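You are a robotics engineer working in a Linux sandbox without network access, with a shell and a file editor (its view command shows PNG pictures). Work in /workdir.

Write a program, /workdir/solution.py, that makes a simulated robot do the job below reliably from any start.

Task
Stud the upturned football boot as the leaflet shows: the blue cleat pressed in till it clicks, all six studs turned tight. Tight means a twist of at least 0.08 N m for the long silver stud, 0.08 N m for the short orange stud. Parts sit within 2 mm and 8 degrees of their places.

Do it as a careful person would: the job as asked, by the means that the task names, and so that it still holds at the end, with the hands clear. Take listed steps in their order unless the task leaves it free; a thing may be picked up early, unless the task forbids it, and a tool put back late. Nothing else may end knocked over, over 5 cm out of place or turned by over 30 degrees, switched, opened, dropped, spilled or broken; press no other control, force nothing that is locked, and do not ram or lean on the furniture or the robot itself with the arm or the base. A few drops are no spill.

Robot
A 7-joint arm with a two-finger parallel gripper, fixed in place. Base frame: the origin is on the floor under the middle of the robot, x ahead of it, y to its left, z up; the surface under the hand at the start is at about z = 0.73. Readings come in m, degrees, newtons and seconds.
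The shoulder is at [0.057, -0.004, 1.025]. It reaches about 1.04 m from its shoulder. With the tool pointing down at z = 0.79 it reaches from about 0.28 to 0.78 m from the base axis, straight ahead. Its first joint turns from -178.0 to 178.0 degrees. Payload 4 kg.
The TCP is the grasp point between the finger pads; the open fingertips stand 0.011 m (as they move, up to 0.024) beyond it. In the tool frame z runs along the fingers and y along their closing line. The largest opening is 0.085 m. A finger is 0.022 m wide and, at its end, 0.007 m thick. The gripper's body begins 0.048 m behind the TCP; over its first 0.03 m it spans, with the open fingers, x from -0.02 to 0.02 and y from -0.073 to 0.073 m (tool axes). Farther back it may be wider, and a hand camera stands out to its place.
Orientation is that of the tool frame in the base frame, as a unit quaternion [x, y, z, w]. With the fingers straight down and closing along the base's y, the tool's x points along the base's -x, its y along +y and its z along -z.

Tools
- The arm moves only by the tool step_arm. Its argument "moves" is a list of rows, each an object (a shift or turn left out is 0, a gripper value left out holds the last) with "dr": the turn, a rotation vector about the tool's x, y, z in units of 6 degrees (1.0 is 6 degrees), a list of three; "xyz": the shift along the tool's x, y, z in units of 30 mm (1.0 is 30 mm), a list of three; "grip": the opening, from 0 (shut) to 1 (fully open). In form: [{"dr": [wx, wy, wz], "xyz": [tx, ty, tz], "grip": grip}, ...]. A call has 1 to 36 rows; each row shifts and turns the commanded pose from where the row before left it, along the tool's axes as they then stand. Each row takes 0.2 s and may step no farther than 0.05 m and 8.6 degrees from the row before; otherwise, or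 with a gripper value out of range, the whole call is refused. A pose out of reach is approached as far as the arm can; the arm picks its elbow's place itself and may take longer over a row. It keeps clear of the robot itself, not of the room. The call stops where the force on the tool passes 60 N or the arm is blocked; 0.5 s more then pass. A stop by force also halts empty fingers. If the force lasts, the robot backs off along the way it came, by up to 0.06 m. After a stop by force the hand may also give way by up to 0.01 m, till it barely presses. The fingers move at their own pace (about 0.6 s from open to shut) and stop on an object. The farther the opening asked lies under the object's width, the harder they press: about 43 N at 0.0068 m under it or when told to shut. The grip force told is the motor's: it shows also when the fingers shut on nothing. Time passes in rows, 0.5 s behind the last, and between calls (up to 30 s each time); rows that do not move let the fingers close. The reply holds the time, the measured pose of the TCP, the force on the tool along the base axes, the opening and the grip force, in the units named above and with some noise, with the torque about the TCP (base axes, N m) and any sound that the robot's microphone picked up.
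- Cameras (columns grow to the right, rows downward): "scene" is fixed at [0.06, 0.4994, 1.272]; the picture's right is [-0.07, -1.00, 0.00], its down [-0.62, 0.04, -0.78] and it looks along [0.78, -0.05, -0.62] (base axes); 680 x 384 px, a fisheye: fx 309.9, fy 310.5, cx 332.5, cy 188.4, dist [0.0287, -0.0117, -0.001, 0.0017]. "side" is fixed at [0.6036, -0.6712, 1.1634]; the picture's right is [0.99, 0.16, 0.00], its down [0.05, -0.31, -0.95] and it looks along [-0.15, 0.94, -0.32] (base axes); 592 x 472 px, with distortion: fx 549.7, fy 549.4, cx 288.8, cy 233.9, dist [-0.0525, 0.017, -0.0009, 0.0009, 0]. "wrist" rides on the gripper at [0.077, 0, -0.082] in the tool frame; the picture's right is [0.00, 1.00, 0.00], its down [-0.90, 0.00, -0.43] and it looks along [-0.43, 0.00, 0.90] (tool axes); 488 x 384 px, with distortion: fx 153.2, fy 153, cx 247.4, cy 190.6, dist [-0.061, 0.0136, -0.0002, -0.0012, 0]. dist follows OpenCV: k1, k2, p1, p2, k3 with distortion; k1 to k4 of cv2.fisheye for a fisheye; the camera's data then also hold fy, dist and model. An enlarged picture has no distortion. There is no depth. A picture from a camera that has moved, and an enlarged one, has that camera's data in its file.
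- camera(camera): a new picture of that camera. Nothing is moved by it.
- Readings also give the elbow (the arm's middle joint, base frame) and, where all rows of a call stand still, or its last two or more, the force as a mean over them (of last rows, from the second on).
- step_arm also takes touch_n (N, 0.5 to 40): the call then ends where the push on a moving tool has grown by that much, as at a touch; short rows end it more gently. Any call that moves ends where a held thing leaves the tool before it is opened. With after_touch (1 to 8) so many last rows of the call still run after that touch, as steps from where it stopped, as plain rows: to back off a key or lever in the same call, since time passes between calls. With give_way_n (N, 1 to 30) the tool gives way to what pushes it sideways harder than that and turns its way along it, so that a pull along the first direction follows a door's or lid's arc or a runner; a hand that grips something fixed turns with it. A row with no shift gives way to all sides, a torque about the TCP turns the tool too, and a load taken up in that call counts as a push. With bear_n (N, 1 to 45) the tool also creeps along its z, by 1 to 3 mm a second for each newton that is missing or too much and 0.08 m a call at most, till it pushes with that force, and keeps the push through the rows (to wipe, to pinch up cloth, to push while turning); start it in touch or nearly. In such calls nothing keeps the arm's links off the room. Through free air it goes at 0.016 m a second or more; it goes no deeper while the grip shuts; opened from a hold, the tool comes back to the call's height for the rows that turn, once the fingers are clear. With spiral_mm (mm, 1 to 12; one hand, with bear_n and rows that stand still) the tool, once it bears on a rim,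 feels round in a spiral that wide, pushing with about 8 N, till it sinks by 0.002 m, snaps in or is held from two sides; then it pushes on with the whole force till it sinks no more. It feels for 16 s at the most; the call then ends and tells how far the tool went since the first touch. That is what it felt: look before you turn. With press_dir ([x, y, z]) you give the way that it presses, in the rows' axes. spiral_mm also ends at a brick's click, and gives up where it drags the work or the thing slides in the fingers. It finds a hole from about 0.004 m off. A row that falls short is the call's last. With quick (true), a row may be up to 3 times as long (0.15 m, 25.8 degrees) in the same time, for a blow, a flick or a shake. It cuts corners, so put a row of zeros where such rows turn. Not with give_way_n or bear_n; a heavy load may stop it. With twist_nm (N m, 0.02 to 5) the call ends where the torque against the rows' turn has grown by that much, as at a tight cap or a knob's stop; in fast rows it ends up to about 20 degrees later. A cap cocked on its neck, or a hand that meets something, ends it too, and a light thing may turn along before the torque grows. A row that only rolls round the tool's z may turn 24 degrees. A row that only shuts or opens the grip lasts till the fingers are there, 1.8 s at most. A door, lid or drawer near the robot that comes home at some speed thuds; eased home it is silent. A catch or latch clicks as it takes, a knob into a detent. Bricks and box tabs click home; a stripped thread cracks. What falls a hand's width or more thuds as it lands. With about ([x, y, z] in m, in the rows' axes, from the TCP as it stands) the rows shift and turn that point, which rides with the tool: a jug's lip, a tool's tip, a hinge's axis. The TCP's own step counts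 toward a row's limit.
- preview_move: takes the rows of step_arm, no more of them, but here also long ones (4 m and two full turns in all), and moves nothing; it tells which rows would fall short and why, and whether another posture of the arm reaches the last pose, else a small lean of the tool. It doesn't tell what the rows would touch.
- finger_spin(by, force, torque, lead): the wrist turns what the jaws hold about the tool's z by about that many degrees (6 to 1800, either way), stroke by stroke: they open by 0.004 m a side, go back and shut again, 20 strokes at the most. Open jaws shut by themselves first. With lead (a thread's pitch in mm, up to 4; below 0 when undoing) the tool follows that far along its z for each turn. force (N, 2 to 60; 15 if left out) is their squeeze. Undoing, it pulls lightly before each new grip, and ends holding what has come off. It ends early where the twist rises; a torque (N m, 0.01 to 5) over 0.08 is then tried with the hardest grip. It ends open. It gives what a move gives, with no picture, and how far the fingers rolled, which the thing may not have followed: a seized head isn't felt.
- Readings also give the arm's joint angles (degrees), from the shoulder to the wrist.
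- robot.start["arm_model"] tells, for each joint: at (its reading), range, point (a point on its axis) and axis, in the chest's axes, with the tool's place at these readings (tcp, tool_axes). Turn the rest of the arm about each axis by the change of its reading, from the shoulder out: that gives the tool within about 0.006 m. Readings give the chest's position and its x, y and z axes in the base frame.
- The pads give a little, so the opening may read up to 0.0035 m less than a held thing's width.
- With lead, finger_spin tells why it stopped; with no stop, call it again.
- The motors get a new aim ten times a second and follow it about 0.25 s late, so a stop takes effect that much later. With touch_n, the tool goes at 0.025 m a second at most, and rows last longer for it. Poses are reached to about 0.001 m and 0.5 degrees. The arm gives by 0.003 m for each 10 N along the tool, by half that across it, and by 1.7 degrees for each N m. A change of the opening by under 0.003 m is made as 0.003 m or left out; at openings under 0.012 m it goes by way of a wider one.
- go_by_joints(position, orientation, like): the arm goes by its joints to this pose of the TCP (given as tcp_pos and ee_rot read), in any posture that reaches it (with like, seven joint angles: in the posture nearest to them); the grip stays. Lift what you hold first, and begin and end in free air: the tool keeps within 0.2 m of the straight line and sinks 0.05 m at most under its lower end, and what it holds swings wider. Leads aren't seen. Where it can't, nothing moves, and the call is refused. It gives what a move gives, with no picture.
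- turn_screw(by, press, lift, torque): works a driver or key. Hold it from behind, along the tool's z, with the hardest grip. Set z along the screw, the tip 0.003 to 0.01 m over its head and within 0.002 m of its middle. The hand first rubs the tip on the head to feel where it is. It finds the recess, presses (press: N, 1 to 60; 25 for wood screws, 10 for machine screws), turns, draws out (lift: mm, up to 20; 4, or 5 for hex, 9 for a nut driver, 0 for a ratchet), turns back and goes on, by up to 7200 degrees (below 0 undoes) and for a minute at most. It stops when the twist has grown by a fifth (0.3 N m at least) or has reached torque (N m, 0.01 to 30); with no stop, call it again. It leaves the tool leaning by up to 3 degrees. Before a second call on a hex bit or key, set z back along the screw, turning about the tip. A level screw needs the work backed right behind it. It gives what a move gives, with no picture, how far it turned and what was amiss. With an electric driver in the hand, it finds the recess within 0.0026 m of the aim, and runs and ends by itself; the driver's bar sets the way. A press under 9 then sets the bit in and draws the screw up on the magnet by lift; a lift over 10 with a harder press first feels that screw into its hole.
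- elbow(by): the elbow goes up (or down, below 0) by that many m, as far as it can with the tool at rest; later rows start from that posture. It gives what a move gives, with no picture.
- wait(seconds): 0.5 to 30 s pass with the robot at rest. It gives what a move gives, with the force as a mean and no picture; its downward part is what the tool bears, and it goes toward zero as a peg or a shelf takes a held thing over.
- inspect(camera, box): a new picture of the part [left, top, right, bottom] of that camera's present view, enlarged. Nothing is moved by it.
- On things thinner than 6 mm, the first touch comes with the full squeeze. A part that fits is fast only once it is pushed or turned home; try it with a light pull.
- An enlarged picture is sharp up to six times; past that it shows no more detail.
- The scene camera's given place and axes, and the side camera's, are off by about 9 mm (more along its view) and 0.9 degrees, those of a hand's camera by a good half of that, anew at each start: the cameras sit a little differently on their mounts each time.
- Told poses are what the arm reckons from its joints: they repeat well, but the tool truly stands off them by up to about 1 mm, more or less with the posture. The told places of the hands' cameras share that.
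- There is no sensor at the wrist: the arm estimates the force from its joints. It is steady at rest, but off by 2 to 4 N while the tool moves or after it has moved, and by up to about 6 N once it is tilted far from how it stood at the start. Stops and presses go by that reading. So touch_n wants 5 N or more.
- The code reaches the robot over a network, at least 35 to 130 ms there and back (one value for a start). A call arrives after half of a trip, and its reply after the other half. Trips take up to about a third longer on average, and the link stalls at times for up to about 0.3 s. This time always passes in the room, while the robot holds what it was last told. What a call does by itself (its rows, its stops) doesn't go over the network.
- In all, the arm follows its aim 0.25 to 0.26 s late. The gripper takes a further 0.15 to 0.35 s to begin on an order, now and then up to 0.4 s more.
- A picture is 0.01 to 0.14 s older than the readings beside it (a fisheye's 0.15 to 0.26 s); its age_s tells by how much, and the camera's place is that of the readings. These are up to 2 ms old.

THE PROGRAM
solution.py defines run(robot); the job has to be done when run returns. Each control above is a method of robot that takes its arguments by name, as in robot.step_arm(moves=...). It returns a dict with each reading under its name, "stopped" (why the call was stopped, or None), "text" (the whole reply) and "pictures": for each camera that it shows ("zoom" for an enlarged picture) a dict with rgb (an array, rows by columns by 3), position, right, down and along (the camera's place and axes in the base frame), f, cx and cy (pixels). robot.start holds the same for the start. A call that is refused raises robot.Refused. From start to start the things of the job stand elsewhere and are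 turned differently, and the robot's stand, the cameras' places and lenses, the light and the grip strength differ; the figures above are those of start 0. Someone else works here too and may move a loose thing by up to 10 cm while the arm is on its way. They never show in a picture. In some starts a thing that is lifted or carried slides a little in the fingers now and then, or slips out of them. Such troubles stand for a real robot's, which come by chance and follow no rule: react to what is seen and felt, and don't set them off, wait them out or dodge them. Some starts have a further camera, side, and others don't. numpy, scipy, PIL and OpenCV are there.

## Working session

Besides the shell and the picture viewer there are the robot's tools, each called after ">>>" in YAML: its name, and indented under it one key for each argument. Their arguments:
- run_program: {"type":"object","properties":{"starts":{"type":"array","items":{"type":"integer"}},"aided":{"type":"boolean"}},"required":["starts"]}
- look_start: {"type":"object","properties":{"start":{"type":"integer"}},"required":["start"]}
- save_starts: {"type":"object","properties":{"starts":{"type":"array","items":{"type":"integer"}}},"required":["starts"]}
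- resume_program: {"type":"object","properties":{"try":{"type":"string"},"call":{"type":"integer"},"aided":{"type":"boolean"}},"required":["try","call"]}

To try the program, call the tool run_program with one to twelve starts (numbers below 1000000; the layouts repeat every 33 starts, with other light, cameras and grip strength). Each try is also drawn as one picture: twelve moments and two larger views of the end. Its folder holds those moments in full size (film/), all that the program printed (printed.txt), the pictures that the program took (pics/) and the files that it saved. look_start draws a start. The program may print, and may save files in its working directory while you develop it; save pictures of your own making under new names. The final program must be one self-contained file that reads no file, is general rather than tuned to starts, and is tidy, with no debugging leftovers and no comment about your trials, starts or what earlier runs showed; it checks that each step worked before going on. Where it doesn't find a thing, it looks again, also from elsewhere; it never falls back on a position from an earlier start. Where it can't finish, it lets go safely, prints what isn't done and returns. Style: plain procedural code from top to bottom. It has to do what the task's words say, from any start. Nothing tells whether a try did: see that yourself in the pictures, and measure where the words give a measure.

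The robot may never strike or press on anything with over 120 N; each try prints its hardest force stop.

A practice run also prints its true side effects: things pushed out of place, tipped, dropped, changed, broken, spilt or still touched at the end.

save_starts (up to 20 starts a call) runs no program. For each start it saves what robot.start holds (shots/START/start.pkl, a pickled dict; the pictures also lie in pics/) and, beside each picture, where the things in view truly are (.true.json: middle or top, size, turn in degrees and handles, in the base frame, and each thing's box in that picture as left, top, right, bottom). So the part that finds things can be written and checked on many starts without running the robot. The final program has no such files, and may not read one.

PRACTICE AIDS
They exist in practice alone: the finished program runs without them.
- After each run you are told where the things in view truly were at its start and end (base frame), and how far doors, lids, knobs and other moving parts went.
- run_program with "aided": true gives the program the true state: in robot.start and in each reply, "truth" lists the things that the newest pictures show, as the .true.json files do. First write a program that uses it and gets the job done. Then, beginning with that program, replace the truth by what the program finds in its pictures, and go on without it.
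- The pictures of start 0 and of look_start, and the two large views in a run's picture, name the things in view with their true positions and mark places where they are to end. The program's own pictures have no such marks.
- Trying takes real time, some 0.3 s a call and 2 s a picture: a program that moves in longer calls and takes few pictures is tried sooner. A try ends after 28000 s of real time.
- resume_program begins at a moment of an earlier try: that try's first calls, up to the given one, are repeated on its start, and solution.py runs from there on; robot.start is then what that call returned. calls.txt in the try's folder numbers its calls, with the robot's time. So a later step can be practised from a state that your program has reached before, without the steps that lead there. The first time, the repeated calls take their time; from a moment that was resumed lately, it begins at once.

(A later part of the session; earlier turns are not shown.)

```bash
cd /workdir && cat src/a_head.py src/b_arm.py
```

```text
"""Studs an upturned football boot: the cleat, then the heel studs, then the forefoot studs.

The parts lie loose on the bench. Each is first stood up in the wooden rack, then taken from above
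and fitted. Only the hand's camera is used; its mount is measured on the holes of rack and sole.
Lengths are in m and angles in degrees. A pose is a 4 x 4 matrix in the base frame; a pose of the
hand has its origin midway between the ends of the nearly shut fingers.
"""
from functools import lru_cache
from heapq import heappop, heappush
from itertools import product
from types import SimpleNamespace

import cv2
import numpy as np
from scipy.optimize import least_squares
from scipy.spatial import ConvexHull
from scipy.spatial.transform import Rotation

MM = 0.001
X, Y, Z = np.eye(3)
BENCH_Z = 0.73
FULL_OPENING = 0.085
FINGER_END = 0.0243
LEAFLET_LEAN = 29

# The rack's frame: on its top, x towards the slot, y towards the boot.
RACK_HEIGHT = 0.016
RACK_HOLES = np.array([[-0.138 + 0.046 * k, 0, 0] for k in range(6)])
RACK_SLOT = np.array([0.138, 0, 0])
RACK_HOLE_RADIUS = 0.0031

# The boot's frame: on the sole, x towards the toe. The first two sockets are the heel's.
SOLE_HEIGHT = 0.133
SOCKETS = np.array([[-92.7, 21.5, 0], [-92.7, -21.5, 0], [26.65, 29.9, 0], [26.65, -28.1, 0],
                    [92.9, 20.4, 0], [92.9, -26.6, 0]]) * MM
SOLE_SLOT = np.array([58.4, -0.9, 0]) * MM
SOCKET_RADIUS = 0.0049          # with its brass rim

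CLEAT, SILVER, ORANGE = "blue cleat", "long silver stud", "short orange stud"
DOMES = {SILVER: [(7.7, 8.6), (6.6, 14.3), (5.3, 17.8), (4, 19)], ORANGE: [(7.6, 8.6), (6.35, 11.35), (4.1, 14)]}

# The ways in which a part can rest: tilt of its axis, roll about it, and the turn after which it looks the same.
RESTS = {CLEAT: [(90, 90, 360), (90, 0, 360), (180, 0, 180), (0, 0, 180)],
         SILVER: [(90, 90, 360), (104, 90, 360), (180, 0, 60), (44, 90, 360), (0, 0, 60)],
         ORANGE: [(90, 90, 360), (122, 90, 360), (180, 0, 60), (44, 90, 360), (0, 0, 60)]}

JOBS = [(CLEAT, SOLE_SLOT)] + list(zip([SILVER] * 2 + [ORANGE] * 4, SOCKETS))
THREAD_PITCH = 0.0008
THREAD_TURN = (1500, 2900)      # the least and the most that a stud takes from the mouth of its socket to its seat
LIGHT_GRIP = 0.0135             # with this grip, a twist of about 0.2 N m makes a stud's corners pry the fingers open
RISE = 0.035                    # how far over a part the hand's short way down to it begins
RAKE_OPENING = 0.004
GOOD_FIT = 0.75
ATTEMPTS = 8

S = SimpleNamespace()


# ---------------------------------------------------------------- poses

def unit(vector):
    return vector / np.maximum(np.linalg.norm(vector, axis=-1, keepdims=True), 1e-12)


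def turn(axis, degrees):
    return cv2.Rodrigues(np.asarray(axis, float) * np.radians(degrees))[0]


def pose(rotation=np.eye(3), place=(0, 0, 0)):
    result = np.eye(4)
    result[:3, :3], result[:3, 3] = rotation, place
    return result


def shifted(frame, by):
    return pose(frame[:3, :3], frame[:3, 3] + by)


def outward(frame, points):
    """Points given in a frame, as seen from outside it."""
    return np.asarray(points) @ frame[:3, :3].T + frame[:3, 3]


def inward(frame, points):
    return (np.asarray(points) - frame[:3, 3]) @ frame[:3, :3]


def bearing(vector):
    return np.degrees(np.arctan2(vector[1], vector[0]))


def wrapped(degrees, period=360):
    return (degrees + period / 2) % period - period / 2


def angle(a, b):
    return np.degrees(np.arccos(np.clip(unit(a) @ unit(b), -1, 1)))


def turn_between(a, b):
    """The rotation vector from pose a to pose b, in the axes of a."""
    return Rotation.from_matrix(a[:3, :3].T @ b[:3, :3]).as_rotvec(degrees=True)


def blend(a, b, share):
    return pose(a[:3, :3] @ turn(turn_between(a, b), share), a[:3, 3] + share * (b[:3, 3] - a[:3, 3]))


def pointing(heading, pitch=0):
    """Fingers down, the camera's side towards heading; pitch swings the fingertips that way."""
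    return turn(Z, heading) @ np.diag([1.0, -1, -1]) @ turn(Y, pitch)


def heading_of(hand):
    return bearing(np.cross(Z, hand[:3, 1]))

# ---------------------------------------------------------------- kinematics

def forward(joints):
    """The hand's pose and each joint's point and axis."""
    frame, points, axes = S.arm.chest, [], []
    for point, axis, change in zip(S.arm.points, S.arm.axes, joints - S.arm.at):
        points.append(outward(frame, point))
        axes.append(frame[:3, :3] @ axis)
        rotation = turn(axis, change)
        frame = frame @ pose(rotation, point - rotation @ point)
    return frame @ S.arm.hand, np.array(points), np.array(axes)


def solve_joints(goal, joints):
    """Joint angles for a pose, from a first guess, with the elbow kept up; None if out of reach."""
    stiffness = np.array([0.01, 0.01, 1, 0.01, 0.06, 0.01, 0.01])
    eased = np.array([0, 0, 1, 0, 1, 0, 0])
    for step in range(30):
        hand, points, axes = forward(joints)
        miss = np.r_[goal[:3, 3] - hand[:3, 3], 0.3 * hand[:3, :3] @ np.radians(turn_between(hand, goal))]
        if step > 12 and np.linalg.norm(miss) < 0.0003:
            return joints
        jacobian = np.c_[np.cross(axes, hand[:3, 3] - points), 0.3 * axes].T * np.pi / 180
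        give = jacobian.T / stiffness[:, None]
        relax = -0.4 * eased * joints * (step < 12)
        change = relax + give @ np.linalg.solve(jacobian @ give + 1e-7 * np.eye(6), miss - jacobian @ relax)
        joints = np.clip(joints + change * min(1, 25 / (np.abs(change).max() + 1e-9)), *S.arm.limits)
    return None


def is_sound(joints):
    """Whether a posture has the elbow up, play in the wrist and the arm's links off the room."""
    return joints is not None and (np.abs(joints[2::2]) < [55, 125, 166]).all() and arm_room(joints) > 0


def posture(goal):
    """A sound posture for a pose, or None."""
    wrist = goal[:3, 3] - S.arm.hand_length * goal[:3, 2] - S.arm.shoulder
    if np.hypot(*wrist[:2]) < 0.16 or np.linalg.norm(wrist) > 0.735:
        return None
    roll = wrapped(heading_of(goal) - bearing(wrist))
    found = [solve_joints(goal, np.array([bearing(wrist), 40, 0, 90, 0, bend, roll])) for bend in (50, -40)]
    return min(filter(is_sound, found), key=lambda joints: abs(joints[4]) + 0.7 * abs(joints[6]), default=None)


# ---------------------------------------------------------------- room

def block(frame, xs, ys, zs, rounding=0):
    """A box given by its spans in a frame, in mm: its own frame, its half sizes and the radius of its upright edges."""
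    spans = np.array([xs, ys, zs]) * MM
    return frame @ pose(place=spans.mean(1)), np.ptp(spans, axis=1) / 2, rounding * MM


def robot_stand():
    return [block(pose(), (-160, 175), (-160, 235), (0, 745)), block(pose(), (-125, -35), (115, 205), (700, 1600))]


def supports():
    """Boxes on whose tops a part can lie, the bench first."""
    return [block(S.rack, (-660, 800), (-61, 280), (-76, -16)),
            block(S.rack, (-162, 162), (-17.5, 17.5), (-30, 0)),
            block(S.boot, (-135, 135), (-55, 55), (-150, -123)),                    # the plate under the boot
            block(S.boot, (-134, 50), (-40, 40), (-50, 0), 38),                     # heel
            block(S.boot, (-20, 134), (-51, 50), (-50, 0), 49)]                     # forefoot


def furniture():
    """Boxes round the bench and all that stands on and near it."""
    if S.leaflet is None:
        leaflet = [block(S.rack, (-650, -130), (-60, 265), (-20, 260))]
    else:
        leaflet = [block(S.leaflet, (-430, 3), (-4, 8), (-3, 310)),                 # sheet
                   block(S.leaflet, (-430, -70), (0, 170), (0, 310)),               # brace
                   block(S.leaflet @ pose(turn(X, LEAFLET_LEAN)), (-430, 2), (0, 195), (-20, 2))]
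    return supports() + robot_stand() + leaflet + [
        block(S.boot, (-132, 75), (-33, 33), (-90, -50), 33),                       # collar and laces
        block(S.boot, (-110, -40), (-30, 30), (-123, -90), 30),                     # post
        block(S.boot, (-40, -22), (-46, 53), (-123, 5)),                            # strap
        block(S.rack, (-900, 900), (265, 400), (-60, 900)),                         # wall
        block(S.rack, (258, 322), (5, 150), (-30, 12)),                             # block of heel tips
        block(S.rack, (345, 600), (5, 265), (-30, 160)),                            # shoes on their stand
        block(S.rack, (-1200, -650), (-90, 280), (-700, 1200))]                     # shelves


def gaps(points, boxes):
    """Each point's distance from the nearest box; below 0 inside one."""
    def beyond(a, b):
        return np.sqrt(np.maximum(a, 0) ** 2 + np.maximum(b, 0) ** 2) + np.minimum(np.maximum(a, b), 0)

    points, nearest = np.transpose(points), 1.0
    for frame, half, rounding in boxes:
        x, y, z = np.abs(frame[:3, :3].T @ (points - frame[:3, 3:])) - half[:, None]
        nearest = np.minimum(nearest, beyond(beyond(x + rounding, y + rounding) - rounding, z))
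    return nearest


def lattice(xs, ys, zs, pitch):
    """Points that fill a box given in mm."""
    ticks = [np.linspace(a, b, int(np.ceil((b - a) / pitch)) + 1) for a, b in (xs, ys, zs)]
    return np.array(list(product(*ticks))) * MM


def hand_shape(opening):
    """Points on the hand at an opening, and the room that each wants round it."""
    key = round(opening / MM)
    if key not in S.hand_shapes:
        y = key / 2
        end = np.sqrt(57.5 ** 2 - (y - 5.5) ** 2) - 57.4
        finger = [(lattice((-11, 11), (y, y + 7), (end - 18, 0), 4), 0.5),
                  (lattice((-7, 7), (y + 7, y + 12), (end - 20, end - 4), 5), 0.5),
                  (lattice((-11, 11), (y, y + 14), (end - 39, end - 18), 8), 1.5),
                  (lattice((-19, 19), (y, y + 15), (end - 58, end - 39), 12), 2),
                  (lattice((-14, 14), (y + 15, y + 31), (end - 58, end - 44), 12), 2),
                  (lattice((-20, 20), (0, 24 + 0.6 * y), (-125, -58), 14), 2.5),
                  (lattice((-9, 9), (30, 50 + 0.55 * y), (-80, -63), 14), 2),
                  (lattice((-14, 14), (30, 61 + 0.3 * y), (-112, -80), 14), 2.5)]
        ring = np.array([turn(Z, a) @ X for a in range(0, 360, 20)])
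        pieces = finger + [(points * [1, -1, 1], room) for points, room in finger] + [
            (np.vstack([(ring * (39 if z > -160 else 46) + z * Z) * MM for z in range(-118, -300, -18)]), 4),
            (lattice((-56, -30), (-17, 17), (-145, -100), 15), 4),                  # box opposite the camera
            (lattice((66, 103), (-15, 15), (-138, -98), 15), 5),                    # camera
            (lattice((40, 66), (-8, 8), (-150, -120), 15), 5),                      # its bracket
            (lattice((40, 80), (-46, 46), (-192, -162), 16), 4)]                    # housing on the wrist
        S.hand_shapes[key] = (np.vstack([points for points, _ in pieces]),
                              np.concatenate([np.full(len(points), room * MM) for points, room in pieces]))
    return S.hand_shapes[key]


def hand_room(hand, opening, boxes):
    points, wanted = hand_shape(opening)
    return (gaps(outward(hand, points), boxes) - wanted).min()


def arm_room(joints):
    points = forward(joints)[1]
    spine = np.vstack([np.linspace(points[a], points[b], 8) for a, b in ((1, 3), (3, 5), (5, 6))])
    return gaps(spine, S.boxes).min() - 0.062


def box_round(part):
    return pose(part.pose[:3, :3], middle(part)), np.ptp(shape(part.kind).corners, axis=0) / 2, 0.002


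def obstacles(but=None):
    """The furniture and all parts on the bench or the boot, but for one."""
    return S.boxes + [box_round(part) for part in S.parts + S.fitted if part is not but]


# ---------------------------------------------------------------- moving

def expect(condition, trouble):
    if not condition:
        raise RuntimeError(trouble)


def note(reply):
    """Takes the readings over from a reply."""
    S.hand = pose(Rotation.from_quat(reply["ee_rot"]).as_matrix(), reply["tcp_pos"]) @ pose(place=FINGER_END * Z)
    S.joints, S.width, S.squeeze = np.array(reply["joint angles"]), reply["width"], reply["finger_force"]
    heard = reply["text"].partition("heard:")[2].split("\n")[0]
    S.clicked = S.clicked or "snap" in heard or "click" in heard
    if reply["stopped"] or np.linalg.norm(S.hand[:3, 3] - S.aim[:3, 3]) > 0.02:
        S.aim = S.hand
    return reply


def rest():
    return note(S.robot.step_arm(moves=[{}]))


def grip(opening):
    return note(S.robot.step_arm(moves=[{"grip": float(opening / FULL_OPENING)}]))


def follow(way, **options):
    """Moves the hand through some poses, a row to each. Rows count to 0.1 mm and 0.01 degrees."""
    tool, rows = S.aim @ pose(place=-FINGER_END * Z), []
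    for hand in way:
        shift, rotation = inward(tool, outward(hand, -FINGER_END * Z)).round(4), turn_between(tool, hand).round(2)
        rows.append({"xyz": (shift / 0.03).tolist(), "dr": (rotation / 6).tolist()})
        tool = tool @ pose(turn(rotation, 1), shift)
    reply = S.robot.step_arm(moves=rows, **options)
    S.aim = tool @ pose(place=FINGER_END * Z)
    return note(reply)


def slide(goal, stride=0.015, **options):
    """Moves the hand along a straight line."""
    count = int(np.clip(np.ceil(max(np.linalg.norm(goal[:3, 3] - S.aim[:3, 3]) / stride,
                                    np.linalg.norm(turn_between(S.aim, goal)) / 8)), 1, 36))
    return follow([blend(S.aim, goal, (k + 1) / count) for k in range(count)], **options)


def settle(goal, within=0.0004):
    """Slides to a pose in free air and takes out what the arm misses it by, as long as that helps."""
    slide(goal, 0.008)
    corrected = 0
    for _ in range(5):
        miss = goal[:3, 3] - S.hand[:3, 3]
        corrected += 0.7 * miss
        if np.linalg.norm(miss * [1, 1, 0.5]) < within or np.linalg.norm(corrected) > 0.004:
            break
        S.aim = shifted(S.aim, -0.7 * miss)
        slide(goal)


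def swing(goal, joints):
    """Moves the arm by its joints, or along a straight line where the robot finds no way for that."""
    try:
        reply = S.robot.go_by_joints(position=outward(goal, -FINGER_END * Z).tolist(), like=joints.tolist(),
                                     orientation=Rotation.from_matrix(goal[:3, :3]).as_quat().tolist())
        S.aim = goal
        note(reply)
    except S.robot.Refused:
        reply = slide(goal, 0.03)
    expect(not reply["stopped"], f"the arm was stopped on its way: {reply['stopped']}")


def swing_length(first, last):
    """About how far the hand's outermost point goes between two postures."""
    return np.linalg.norm(np.radians(last - first) * [0.8, 0.8, 0.6, 0.6, 0.35, 0.35, 0.12], axis=-1)


def swing_is_clear(first, last, boxes):
    """Whether the way between two postures is free, and keeps a carried part over the bench."""
    front = min(-0.025, inward(S.rack, forward(first)[0][:3, 3])[1] - 0.015)
    share, room, length = 0, 0.008, swing_length(first, last) + 1e-6
    while (share := share + np.clip(room, 0.008, 0.05) / length) < 1:
        joints = first + share * (last - first)
        hand = forward(joints)[0]
        room = hand_room(hand, S.width, boxes)
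        if room < np.clip(0.1 * min(share, 1 - share) * length, 0.002, 0.008) or arm_room(joints) < 0:
            return False
        if S.held is not None:
            place = outward(hand, middle(S.held))
            if gaps([place], boxes)[0] < 0.017 or inward(S.rack, place)[1] < front:
                return False
    return True


def stops_between(goal, last, boxes):
    """Free poses, with their postures, at several heights over the way from the hand to a pose."""
    stops = []
    for share, level, v in product(np.linspace(0, 1, 5), (0.07, 0.12, 0.175, 0.24, 0.32), (None, -0.015, 0.03, 0.08)):
        guess, place = S.joints + share * (last - S.joints), inward(S.rack, blend(S.aim, goal, share)[:3, 3])
        stop = pose(forward(guess)[0][:3, :3], outward(S.rack, [place[0], v or place[1], level - RACK_HEIGHT]))
        if hand_room(stop, S.width, boxes) > 0.01:
            stops.append((stop, solve_joints(stop, guess)))
    return [stop for stop in stops if stop[1] is not None]


def route(goal):
    """A short, low and free way to a pose, or None. Each leg holds a pose, the posture before and the one there."""
    last, boxes = posture(goal), obstacles()
    if last is None or hand_room(goal, S.width, boxes) < 0.002:
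        return None
    if swing_is_clear(S.joints, last, boxes):
        return [(goal, S.joints, last)]
    poses, postures = map(np.array, zip((S.aim, S.joints), *stops_between(goal, last, boxes), (goal, last)))
    costs = swing_length(postures[:, None], postures) + 0.1 + (poses[:, 2, 3] - BENCH_Z) * (S.held is not None)
    np.fill_diagonal(costs, 0)
    queue, reached = [(0, 0, [0, 0])], set()
    while queue:
        _, cost, way = heappop(queue)
        if way[-1] in reached or not swing_is_clear(*postures[way[-2:]], boxes):
            continue
        if way[-1] == len(poses) - 1:
            return [(poses[b], postures[a], postures[b]) for a, b in zip(way[1:], way[2:])]
        reached.add(way[-1])
        for stop, more in enumerate(costs[way[-1]]):
            heappush(queue, (cost + more + 1.5 * costs[stop, -1], cost + more, way + [stop]))
    return None


def sweep(goal, first, last):
    """Swings from one posture to another, in legs so short that the tool neither sags nor strays far."""
    tool = np.array([outward(forward(joints)[0], -FINGER_END * Z) for joints in np.linspace(first, last, 9)])
    line = np.linspace(tool[0], tool[-1], 9)
    if tool[:, 2].min() > line[:, 2].min() - 0.025 and np.linalg.norm(tool - line, axis=1).max() < 0.1:
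        return swing(goal, last)
    halfway = (first + last) / 2
    sweep(forward(halfway)[0], first, halfway)
    sweep(goal, halfway, last)


def travel(goal):
    """Goes to a pose round the obstacles; tells whether there was a way."""
    way = route(goal)
    for leg in way or []:
        sweep(*leg)
    return way is not None
```

```bash
cd /workdir && cat src/c_eye.py src/d_fit.py
```

```text
# ---------------------------------------------------------------- pictures

def told_frame(picture):
    axes = np.array([picture["right"], picture["down"], picture["along"]]).T
    return pose(Rotation.from_matrix(axes).as_matrix(), picture["position"])


def enlarge(pixel, times):
    """An enlarged picture of the hand camera's view round a pixel."""
    size = np.array(S.lens["rgb"].shape[1::-1])
    half = size / times / 2
    pixel = np.clip(pixel, half, size - half)
    picture = S.robot.inspect(camera="wrist", box=np.r_[pixel - half, pixel + half].tolist())["pictures"]["zoom"]
    return SimpleNamespace(rgb=np.asarray(picture["rgb"], np.float32), told=told_frame(picture), f=picture["f"],
                           centre=np.array([picture["cx"], picture["cy"]]) - 0.5, hand=S.hand, width=S.width)


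def look(point, times=6):
    """An enlarged picture round a point of the room."""
    lens = S.lens
    matrix = np.array([[lens["f"], 0, lens["cx"]], [0, lens.get("fy", lens["f"]), lens["cy"]], [0, 0, 1]])
    ray = inward(S.hand @ S.mount @ S.mount_error, point)
    pixel = cv2.projectPoints(ray[None], np.zeros(3), np.zeros(3), matrix, np.array(lens.get("dist", np.zeros(5))))[0]
    return enlarge(pixel.ravel(), times)


def eye(view):
    return view.told @ S.mount_error


def project(view, points):
    rays = inward(eye(view), points)
    return rays[..., :2] / np.maximum(rays[..., 2:], 0.01) * view.f * S.focal_error + view.centre


def on_level(view, pixels, z):
    """Where the rays through pixels meet the level z."""
    flat = (np.asarray(pixels) - view.centre) / (view.f * S.focal_error)
    camera = eye(view)
    rays = np.concatenate([flat, np.ones_like(flat[..., :1])], -1) @ camera[:3, :3].T
    return camera[:3, 3] + rays * (z - camera[2, 3]) / np.minimum(rays[..., 2:], -0.05)


def sample(image, pixels, border=cv2.BORDER_REPLICATE):
    return cv2.remap(image, np.clip(pixels, -9999, 9999).astype(np.float32), None, cv2.INTER_LINEAR, borderMode=border)


def in_picture(view, pixels, rim=3):
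    return np.all((pixels > rim) & (pixels < np.array(view.rgb.shape[1::-1]) - 1 - rim), axis=-1)


def viewpoint(point, heading, pitch, distance, above=0):
    """The hand's pose that has a point at a distance from the camera, by an angle above its axis."""
    camera = pose(pointing(heading, pitch)) @ S.mount @ S.mount_error
    return pose(pointing(heading, pitch), point - outward(camera, distance * turn(X, above) @ Z))


# ---------------------------------------------------------------- rack, boot and the camera's mount

def dark_spots(view, middle, reach, radius, pitch):
    """Middles of the round dark holes in a level square round a point, the clearest first."""
    rim = int(round(1.55 * radius / pitch))
    ticks = np.arange(-int(reach / pitch) - rim, int(reach / pitch) + rim + 1) * pitch
    places = middle + ticks[None, :, None] * X + ticks[:, None, None] * Y
    pixels = project(view, places)
    flat = sample(np.ascontiguousarray(view.rgb[..., 2]), pixels)
    disc = np.clip(np.hypot(*np.mgrid[-rim:rim + 1, -rim:rim + 1]) - radius / pitch + 0.5, 0, 1).astype(np.float32)
    likeness = cv2.matchTemplate(flat, disc, cv2.TM_CCOEFF_NORMED)
    inside, around = (cv2.matchTemplate(flat, mask / mask.sum(), cv2.TM_CCORR) for mask in (1 - disc, disc))
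    seen = cv2.erode(in_picture(view, pixels).astype(np.uint8), np.ones_like(disc, np.uint8))[rim:-rim, rim:-rim]
    peaks = ((likeness == cv2.dilate(likeness, np.ones_like(disc, np.uint8))) & (likeness > 0.76)
             & (inside < 0.75 * around) & (around > 30) & (seen > 0))
    spots = []
    for row, column in sorted(np.argwhere(peaks[1:-1, 1:-1]) + 1, key=lambda at: -likeness[tuple(at)]):
        lines = np.array([likeness[row, column - 1:column + 2], likeness[row - 1:row + 2, column]])
        offset = (lines[:, 2] - lines[:, 0]) / (2 * lines @ [-1, 2, -1] + 1e-9)
        spots.append(places[row + rim, column + rim] + np.r_[offset, 0] * pitch)
    return spots


def hole_near(view, place, radius, reach=0.004):
    spots = dark_spots(view, place, reach, radius, 0.0002)
    return spots[0] if spots else None


def match_holes(spots, pattern):
    """The level frame in which all holes of a pattern fall on spots, or None."""
    spots, best, least = np.reshape(spots, (-1, 3)), None, 0.0035
    span = pattern[-1] - pattern[0]
    scales = np.linalg.norm(spots[:, None] - spots, axis=2) / np.linalg.norm(span)
    for first, last in np.argwhere(np.abs(scales - 1) < 0.07):
        rotation = turn(Z, bearing(spots[last] - spots[first]) - bearing(span))
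        holes = spots[first] + scales[first, last] * (pattern - pattern[0]) @ rotation.T
        miss = np.linalg.norm(holes[:, None] - spots, axis=2).min(1)
        if np.sort(miss)[-1] < least:
            best, least = pose(rotation, holes.mean(0) - rotation @ pattern.mean(0)), np.sort(miss)[-1]
    return best


def find_boot():
    """Searches the bench from above, from several places if need be, for the six sockets of the sole."""
    slide(shifted(S.aim, max(0, BENCH_Z + 0.38 - S.aim[2, 3]) * Z), 0.03)
    first = np.clip(bearing(S.hand[:3, 3] - S.arm.shoulder), -30, 30)
    size = np.array(S.lens["rgb"].shape[1::-1])
    for heading, reach in ((first, 0.39), (0, 0.42), (-45, 0.40), (45, 0.40), (-20, 0.46), (20, 0.46)):
        goal = pose(pointing(heading, 30), S.arm.shoulder * (X + Y) + reach * turn(Z, heading) @ X + (BENCH_Z + 0.38) * Z)
        joints = posture(goal)
        if joints is None:
            continue
        swing(goal, joints)
        spots = []
        for tile in product((0.5, 0.3, 0.7, 0.12, 0.88), (0.3, 0.5, 0.12)):
            view = enlarge(size * tile, 3.5)
            middle = on_level(view, size / 2, BENCH_Z + SOLE_HEIGHT)
            spots += dark_spots(view, middle, 0.3, SOCKET_RADIUS, 0.0008)[:40]
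            boot = match_holes(spots, SOCKETS)
            if boot is not None:
                return boot
    return None


def fit_mount(views, reach):
    """Fits the camera's mount and the places of rack and boot to the holes in the pictures.

    Tells how many holes of the rack and of the boot agree with the fit.
    """
    found = []
    for view, (index, (frame, holes, radius)) in product(views, enumerate(
            ((S.rack, RACK_HOLES, RACK_HOLE_RADIUS), (S.boot, SOCKETS, SOCKET_RADIUS)))):
        for hole in holes[in_picture(view, project(view, outward(frame, holes)))]:
            spot = hole_near(view, outward(frame, hole), radius, reach)
            if spot is not None:
                found.append((view, index, hole, project(view, spot), np.linalg.norm(spot - eye(view)[:3, 3]) / view.f))
    if not found:
        return 0, 0

    def misses(values):
        S.mount_error, S.focal_error = pose(turn(values[3:6], 1), values[:3] * MM), 1 + values[6] / 100
        S.rack, S.boot = frames = [pose(turn(Z, v[3]), v[:3] * MM) for v in (values[7:11], values[11:])]
        seen = [(project(view, outward(frames[index], hole)) - pixel) * scale / MM
                for view, index, hole, pixel, scale in found]
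        expected = [(S.rack[2, 3] - BENCH_Z - RACK_HEIGHT) / 0.001,
                    (S.boot[2, 3] - S.rack[2, 3] - SOLE_HEIGHT + RACK_HEIGHT) / 0.005]
        return np.concatenate(seen + [values[:7] / [20, 20, 20, 2, 2, 2, 1], expected])

    start = np.r_[S.mount_error[:3, 3] / MM, turn_between(pose(), S.mount_error), 100 * (S.focal_error - 1),
                  S.rack[:3, 3] / MM, bearing(S.rack[:3, 0]), S.boot[:3, 3] / MM, bearing(S.boot[:3, 0])]
    left = misses(least_squares(misses, start, loss="soft_l1", f_scale=0.5, max_nfev=60).x)
    agree = np.linalg.norm(left[:2 * len(found)].reshape(-1, 2), axis=1) < 1
    return np.bincount([entry[1] for entry in found], agree, 2)


def find_leaflet():
    """Finds the leaning leaflet by its pale rim; its frame is at the lower corner next to the boot."""
    view = look(outward(S.rack, [-0.23, 0.05, 0.02]), 2)
    paleness = np.log(cv2.GaussianBlur(view.rgb[..., 2], None, 1) + 12)
    along = np.arange(0.01, 0.26, 0.01)[:, None]
    inner, outer = (np.vstack([-along * X + gap * Z, along * Z - gap * X]) for gap in (0.003, -0.003))
    places = outward(S.rack, [-0.2, 0.03, 0.002 - RACK_HEIGHT] + spaced([X, Y], 0.12, 0.003))
    best, found = 0.55, S.leaflet
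    for yaw in range(-12, 13):
        rotation = S.rack[:3, :3] @ turn(Z, yaw) @ turn(X, -LEAFLET_LEAN)
        pixels = [project(view, places[:, None] + rim @ rotation.T) for rim in (inner, outer)]
        steps = np.tanh((sample(paleness, pixels[0]) - sample(paleness, pixels[1])) / 0.3) * in_picture(view, pixels[1])
        scores = np.sqrt(np.maximum(steps.reshape(len(places), 2, -1).mean(2), 0).prod(1))
        if scores.max() > best:
            best, found = scores.max(), pose(rotation, places[scores.argmax()])
    if S.leaflet is None or np.linalg.norm((found - S.leaflet)[:3, 3]) > 0.008:
        S.leaflet = found
    S.boxes = furniture()
    return best


def measure_bench():
    """Finds boot, rack and leaflet, and measures them and the camera's mount from several sides."""
    S.boot = find_boot()
    expect(S.boot is not None, "the boot was not found")
    S.rack = S.boot @ pose(place=[0, -0.158, RACK_HEIGHT - SOLE_HEIGHT])
    S.boxes, views = furniture(), []
    for x, y, heading, pitch, distance in ((0, 0.07, 90, 25, 0.38), (0, 0.06, 0, 20, 0.37), (-0.02, 0.05, -75, 5, 0.36),
                                           (-0.03, 0, -60, 0, 0.2), (0, 0, 20, 15, 0.19), (0.05, 0, 100, 40, 0.2)):
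        aim = outward(S.rack, [x, y, 0])
        if not any(travel(viewpoint(aim, bearing(S.rack[:3, 0]) + heading + other, pitch, distance, 5))
                   for other in (0, 25, -25, -70)):
            continue
        rest()
        if y > 0:
            views += [look(outward(frame, [along, 0, 0]), times) for frame, along, times in (
                (S.rack, -0.09, 5), (S.rack, 0.05, 5), (S.boot, -0.09, 5), (S.boot, 0.06, 4))]
        else:
            views.append(look(aim, 2.6))
        fit_mount(views, 0.016)
        if S.leaflet is None:
            find_leaflet()
    expect(min(fit_mount(views, 0.003)) >= 8, "the holes of the rack and the boot could not be measured")
    S.boxes = furniture()


def set_up(robot):
    start = robot.start
    model = start["arm_model"]
    vars(S).clear()
    S.robot, S.aim, S.held, S.hand_shapes, S.clicked = robot, pose(), None, {}, False
    S.parts, S.fitted, S.not_there = [], [], []
    note(start)
    S.lens = start["pictures"]["wrist"]
    S.mount, S.mount_error, S.focal_error = np.linalg.inv(S.hand) @ told_frame(S.lens), pose(), 1.0
    S.arm = SimpleNamespace(
        chest=pose(np.array(start["chest axes"]).T, start["chest position"]), at=np.array(model["at"]),
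        points=np.array(model["point"]), axes=unit(np.array(model["axis"])),
        limits=(np.array(model["range"]) + [4, -4]).T,
        hand=pose(np.array(model["tool_axes"]).T, model["tcp"]) @ pose(place=FINGER_END * Z))
    S.arm.shoulder = outward(S.arm.chest, S.arm.points[0] * (X + Y) + S.arm.points[1] * Z)
    S.arm.hand_length = np.linalg.norm(S.arm.hand[:3, 3] - S.arm.points[5])
    S.boxes, S.leaflet, S.leaflet_shifted, S.setbacks, S.chance = robot_stand(), None, False, 0, np.random.default_rng(0)


# ---------------------------------------------------------------- the parts' shapes and their poses in a picture

def lathed(profile, corners=20):
    return np.array([turn(Z, 360 * k / corners) @ [r, 0, z] for r, z in profile for k in range(corners)]) * MM


def mirrored(corners):
    return np.array([np.multiply(corner, (x, y, 1)) for corner in corners for x in (-1, 1) for y in (-1, 1)]) * MM


@lru_cache
def shape(kind):
    """A part as convex solids, with its edges cut into short bits.

    The origin is the middle of the face that seats on the sole; the thread or tang points along -z.
    """
    if kind == CLEAT:
        ball = lathed([(2.5 * np.cos(a), 2.5 * np.sin(a)) for a in np.radians(range(-90, 91, 30))], 12)
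        solids = [mirrored([(7.1, 1.8, 0), (7.1, 1.8, -5), (5.9, 1.7, -7)]),
                  (mirrored([(7.9, 3.35, 2.5), (7.9, 3.35, 9.45)])[:, None] + ball).reshape(-1, 3)]
    else:
        solids = [lathed([(2.35, 0), (2.35, -5.4), (1.8, -6)]), lathed([(9.24, 0), (9.24, 8.6)], 6), lathed(DOMES[kind])]
    hulls, bits = [ConvexHull(solid) for solid in solids], []
    for hull in hulls:
        for (face, corner), other in np.ndenumerate(hull.neighbors):
            normals = hull.equations[[face, other], :3]
            if face < other and normals[0] @ normals[1] < 0.9999:
                a, b = hull.points[np.delete(hull.simplices[face], corner)]
                count = int(np.linalg.norm(b - a) / 0.0015) + 1
                bits += [[a + (b - a) * (k + 0.5) / count, (b - a) / count, *normals] for k in range(count)]
    solids = [hull.points[hull.vertices] for hull in hulls]
    corners = np.vstack(solids)
    return SimpleNamespace(solids=solids, corners=corners, middle=(corners.min(0) + corners.max(0)) / 2,
                           bits=np.array(bits), planes=[np.unique(hull.equations.round(6), axis=0) for hull in hulls])


def middle(part):
    return outward(part.pose, shape(part.kind).middle)


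def resting(kind, rotation, place, level):
    """The pose of a part that lies on a level with its middle over a place."""
    origin = place - rotation @ shape(kind).middle
    return pose(rotation, np.r_[origin[:2], level - (shape(kind).corners @ rotation[2]).min()])


def behind(planes, points, camera):
    """Which points a convex solid hides from the camera."""
    height, rate = points @ planes[:, :3].T + planes[:, 3] + 0.0001, (camera - points) @ planes[:, :3].T + 1e-12
    crossing = -height / rate
    return np.where(rate < 0, crossing, 0).max(1, initial=0) < np.where(rate > 0, crossing, 1).min(1, initial=1)


def hidden(boxes, points, camera):
    result = np.zeros(len(points), bool)
    for frame, half, _ in boxes:
        planes = np.c_[np.r_[np.eye(3), -np.eye(3)], -np.r_[half, half]]
        result |= behind(planes, inward(frame, points), inward(frame, camera))
    return result


def fingers(view):
    y = view.width / 2 / MM + 0.7
    return [block(view.hand, (-11.5, 11.5), ys, (-70, 0.5)) for ys in ((y, y + 15), (-y - 15, -y))]


def is_sunk(points):
    return gaps(points, S.boxes[1:5]) < -0.0005


def visible_edges(view, kind, frame):
    """Middles and spans of the bits of a part's outline and creases that the camera sees."""
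    camera = eye(view)[:3, 3]
    points, spans, first, second = shape(kind).bits.transpose(1, 0, 2)
    sight = inward(frame, camera) - points
    facing = [(normals * sight).sum(1) > 0 for normals in (first, second)]
    shown = (facing[0] != facing[1]) | (facing[0] & ((first * second).sum(1) < 0.75))
    points, spans = points[shown], spans[shown]
    shown = ~hidden(fingers(view), outward(frame, points), camera) & ~is_sunk(outward(frame, points))
    for planes in shape(kind).planes:
        shown &= ~behind(planes, points, inward(frame, camera))
    return outward(frame, points[shown]), spans[shown] @ frame[:3, :3].T


def edge_field(view, near, spread):
    """The picture's edges as doubled directions, faint and strong ones alike, smeared over a spread in m."""
    scale = view.f / np.linalg.norm(near - eye(view)[:3, 3])
    fine = max(0.8, 0.0002 * scale)
    smooth = np.log(cv2.GaussianBlur(view.rgb, None, fine) + 12) * fine * 2.5 / 8
    across, down = cv2.Sobel(smooth, -1, 1, 0), cv2.Sobel(smooth, -1, 0, 1)
    field = np.dstack([(down ** 2 - across ** 2).sum(2), -2 * (across * down).sum(2)])
    field /= 2 * (cv2.GaussianBlur((across ** 2 + down ** 2).sum(2), None, 3 * fine) + 0.0015)[..., None]
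    return cv2.GaussianBlur(field, None, max(0.3, spread * scale))


def edge_match(view, field, kind, frame, shifts):
    """How well a part's edges fall on those in the picture, for each of some shifts."""
    points, spans = visible_edges(view, kind, frame)
    if len(points) < 10:
        return np.zeros(len(shifts))
    pixels = project(view, points)
    steps = (project(view, points + spans) - pixels) @ [1, 1j]
    outline = cv2.arcLength(cv2.convexHull(pixels.astype(np.float32)), True)
    doubled = steps ** 2 / (np.abs(steps) + 1e-9) / np.sqrt(np.abs(steps).sum() * outline)
    seen = sample(field, project(view, points + shifts[:, None]), cv2.BORDER_CONSTANT)
    return (seen * np.c_[doubled.real, doubled.imag]).sum((1, 2))


def blue_patch(view, near):
    """A picture of half the size: 1 where it is blue round a point, -1 where it shows wood or something pale."""
    red, _, blue = np.log(cv2.pyrDown(view.rgb) + 12).transpose(2, 0, 1)
    reach = 0.025 * view.f / np.linalg.norm(near - eye(view)[:3, 3])
    close = np.linalg.norm(2 * np.indices(red.shape)[::-1].transpose(1, 2, 0) - project(view, near), axis=2) < reach
    limit = np.where(red > np.log(100), 0.3, -0.05)
    return (np.clip((blue - red - 0.35) / 0.2, 0, 1) * close - np.clip((limit - blue + red) / 0.15, 0, 1)).astype(np.float32)


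def patch_mismatch(view, patch, kind, frame, shifts):
    """The blue outside a part's silhouette and the ground inside it, as a share of its area, for each of some shifts."""
    solids = [outward(frame, solid) for solid in shape(kind).solids]
    if is_sunk(solids[0].mean(0)[None])[0]:
        solids = solids[1:]
    outlines = [project(view, solid) / 2 for solid in solids]
    corner = np.vstack(outlines).min(0) - 2
    size = np.minimum(np.ptp(np.vstack(outlines), axis=0) + 5, 300).astype(int)
    fine = np.zeros(4 * size[::-1], np.float32)
    for outline in outlines:
        cv2.fillConvexPoly(fine, cv2.convexHull((4 * (outline - corner) + 2).astype(np.int32)), 1)
    mask = cv2.resize(fine, tuple(size), interpolation=cv2.INTER_AREA)
    covered = cv2.filter2D(patch, -1, mask, anchor=(0, 0), borderType=cv2.BORDER_CONSTANT)
    centre = outward(frame, shape(kind).middle)
    corners = corner + (project(view, centre + shifts) - project(view, centre)) / 2
    return (np.maximum(patch, 0).sum() - sample(covered, corners[None], cv2.BORDER_CONSTANT)[0]) / mask.sum()


def spaced(directions, reach, step):
    ticks = np.arange(-int(reach / step), int(reach / step) + 1) * step
    return np.array(list(product(ticks, repeat=len(directions)))) @ np.array(directions)


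def turned_about(frame, pivot, axis, degrees):
    rotation = turn(axis, degrees)
    return pose(rotation, pivot - rotation @ pivot) @ frame


def fit_pose(view, kind, guesses, directions, reach, axis=None):
    """The best pose near any guess, shifted along directions and turned about an axis, and how well it fits."""
    def best(frame):
        scores = edge_match(view, field, kind, frame, shifts)
        if kind == CLEAT:
            scores += 0.4 - 3 * patch_mismatch(view, patch, kind, frame, shifts)
        return shifted(frame, shifts[scores.argmax()]), scores.max()

    near = outward(guesses[0], shape(kind).middle)
    patch, field, shifts = blue_patch(view, near), edge_field(view, near, 0.0005), spaced(directions, reach, 0.0007)
    fits = [best(guess) for guess in guesses]
    for keep, step in ((10, 0.0004), (5, 0.0002), (3, 0.0001)):
        field, shifts = edge_field(view, near, step / 2), spaced(directions, 2.1 * step, step)
        turns = [(Z, 0)] if axis is None else [(axis, k * step / 0.00014) for k in range(-2, 3)]
        fits = [max((best(turned_about(frame, outward(frame, shape(kind).middle), *by)) for by in turns),
                    key=lambda fit: fit[1]) for frame, _ in sorted(fits, key=lambda fit: -fit[1])[:keep]]
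    return max(fits, key=lambda fit: fit[1])
```

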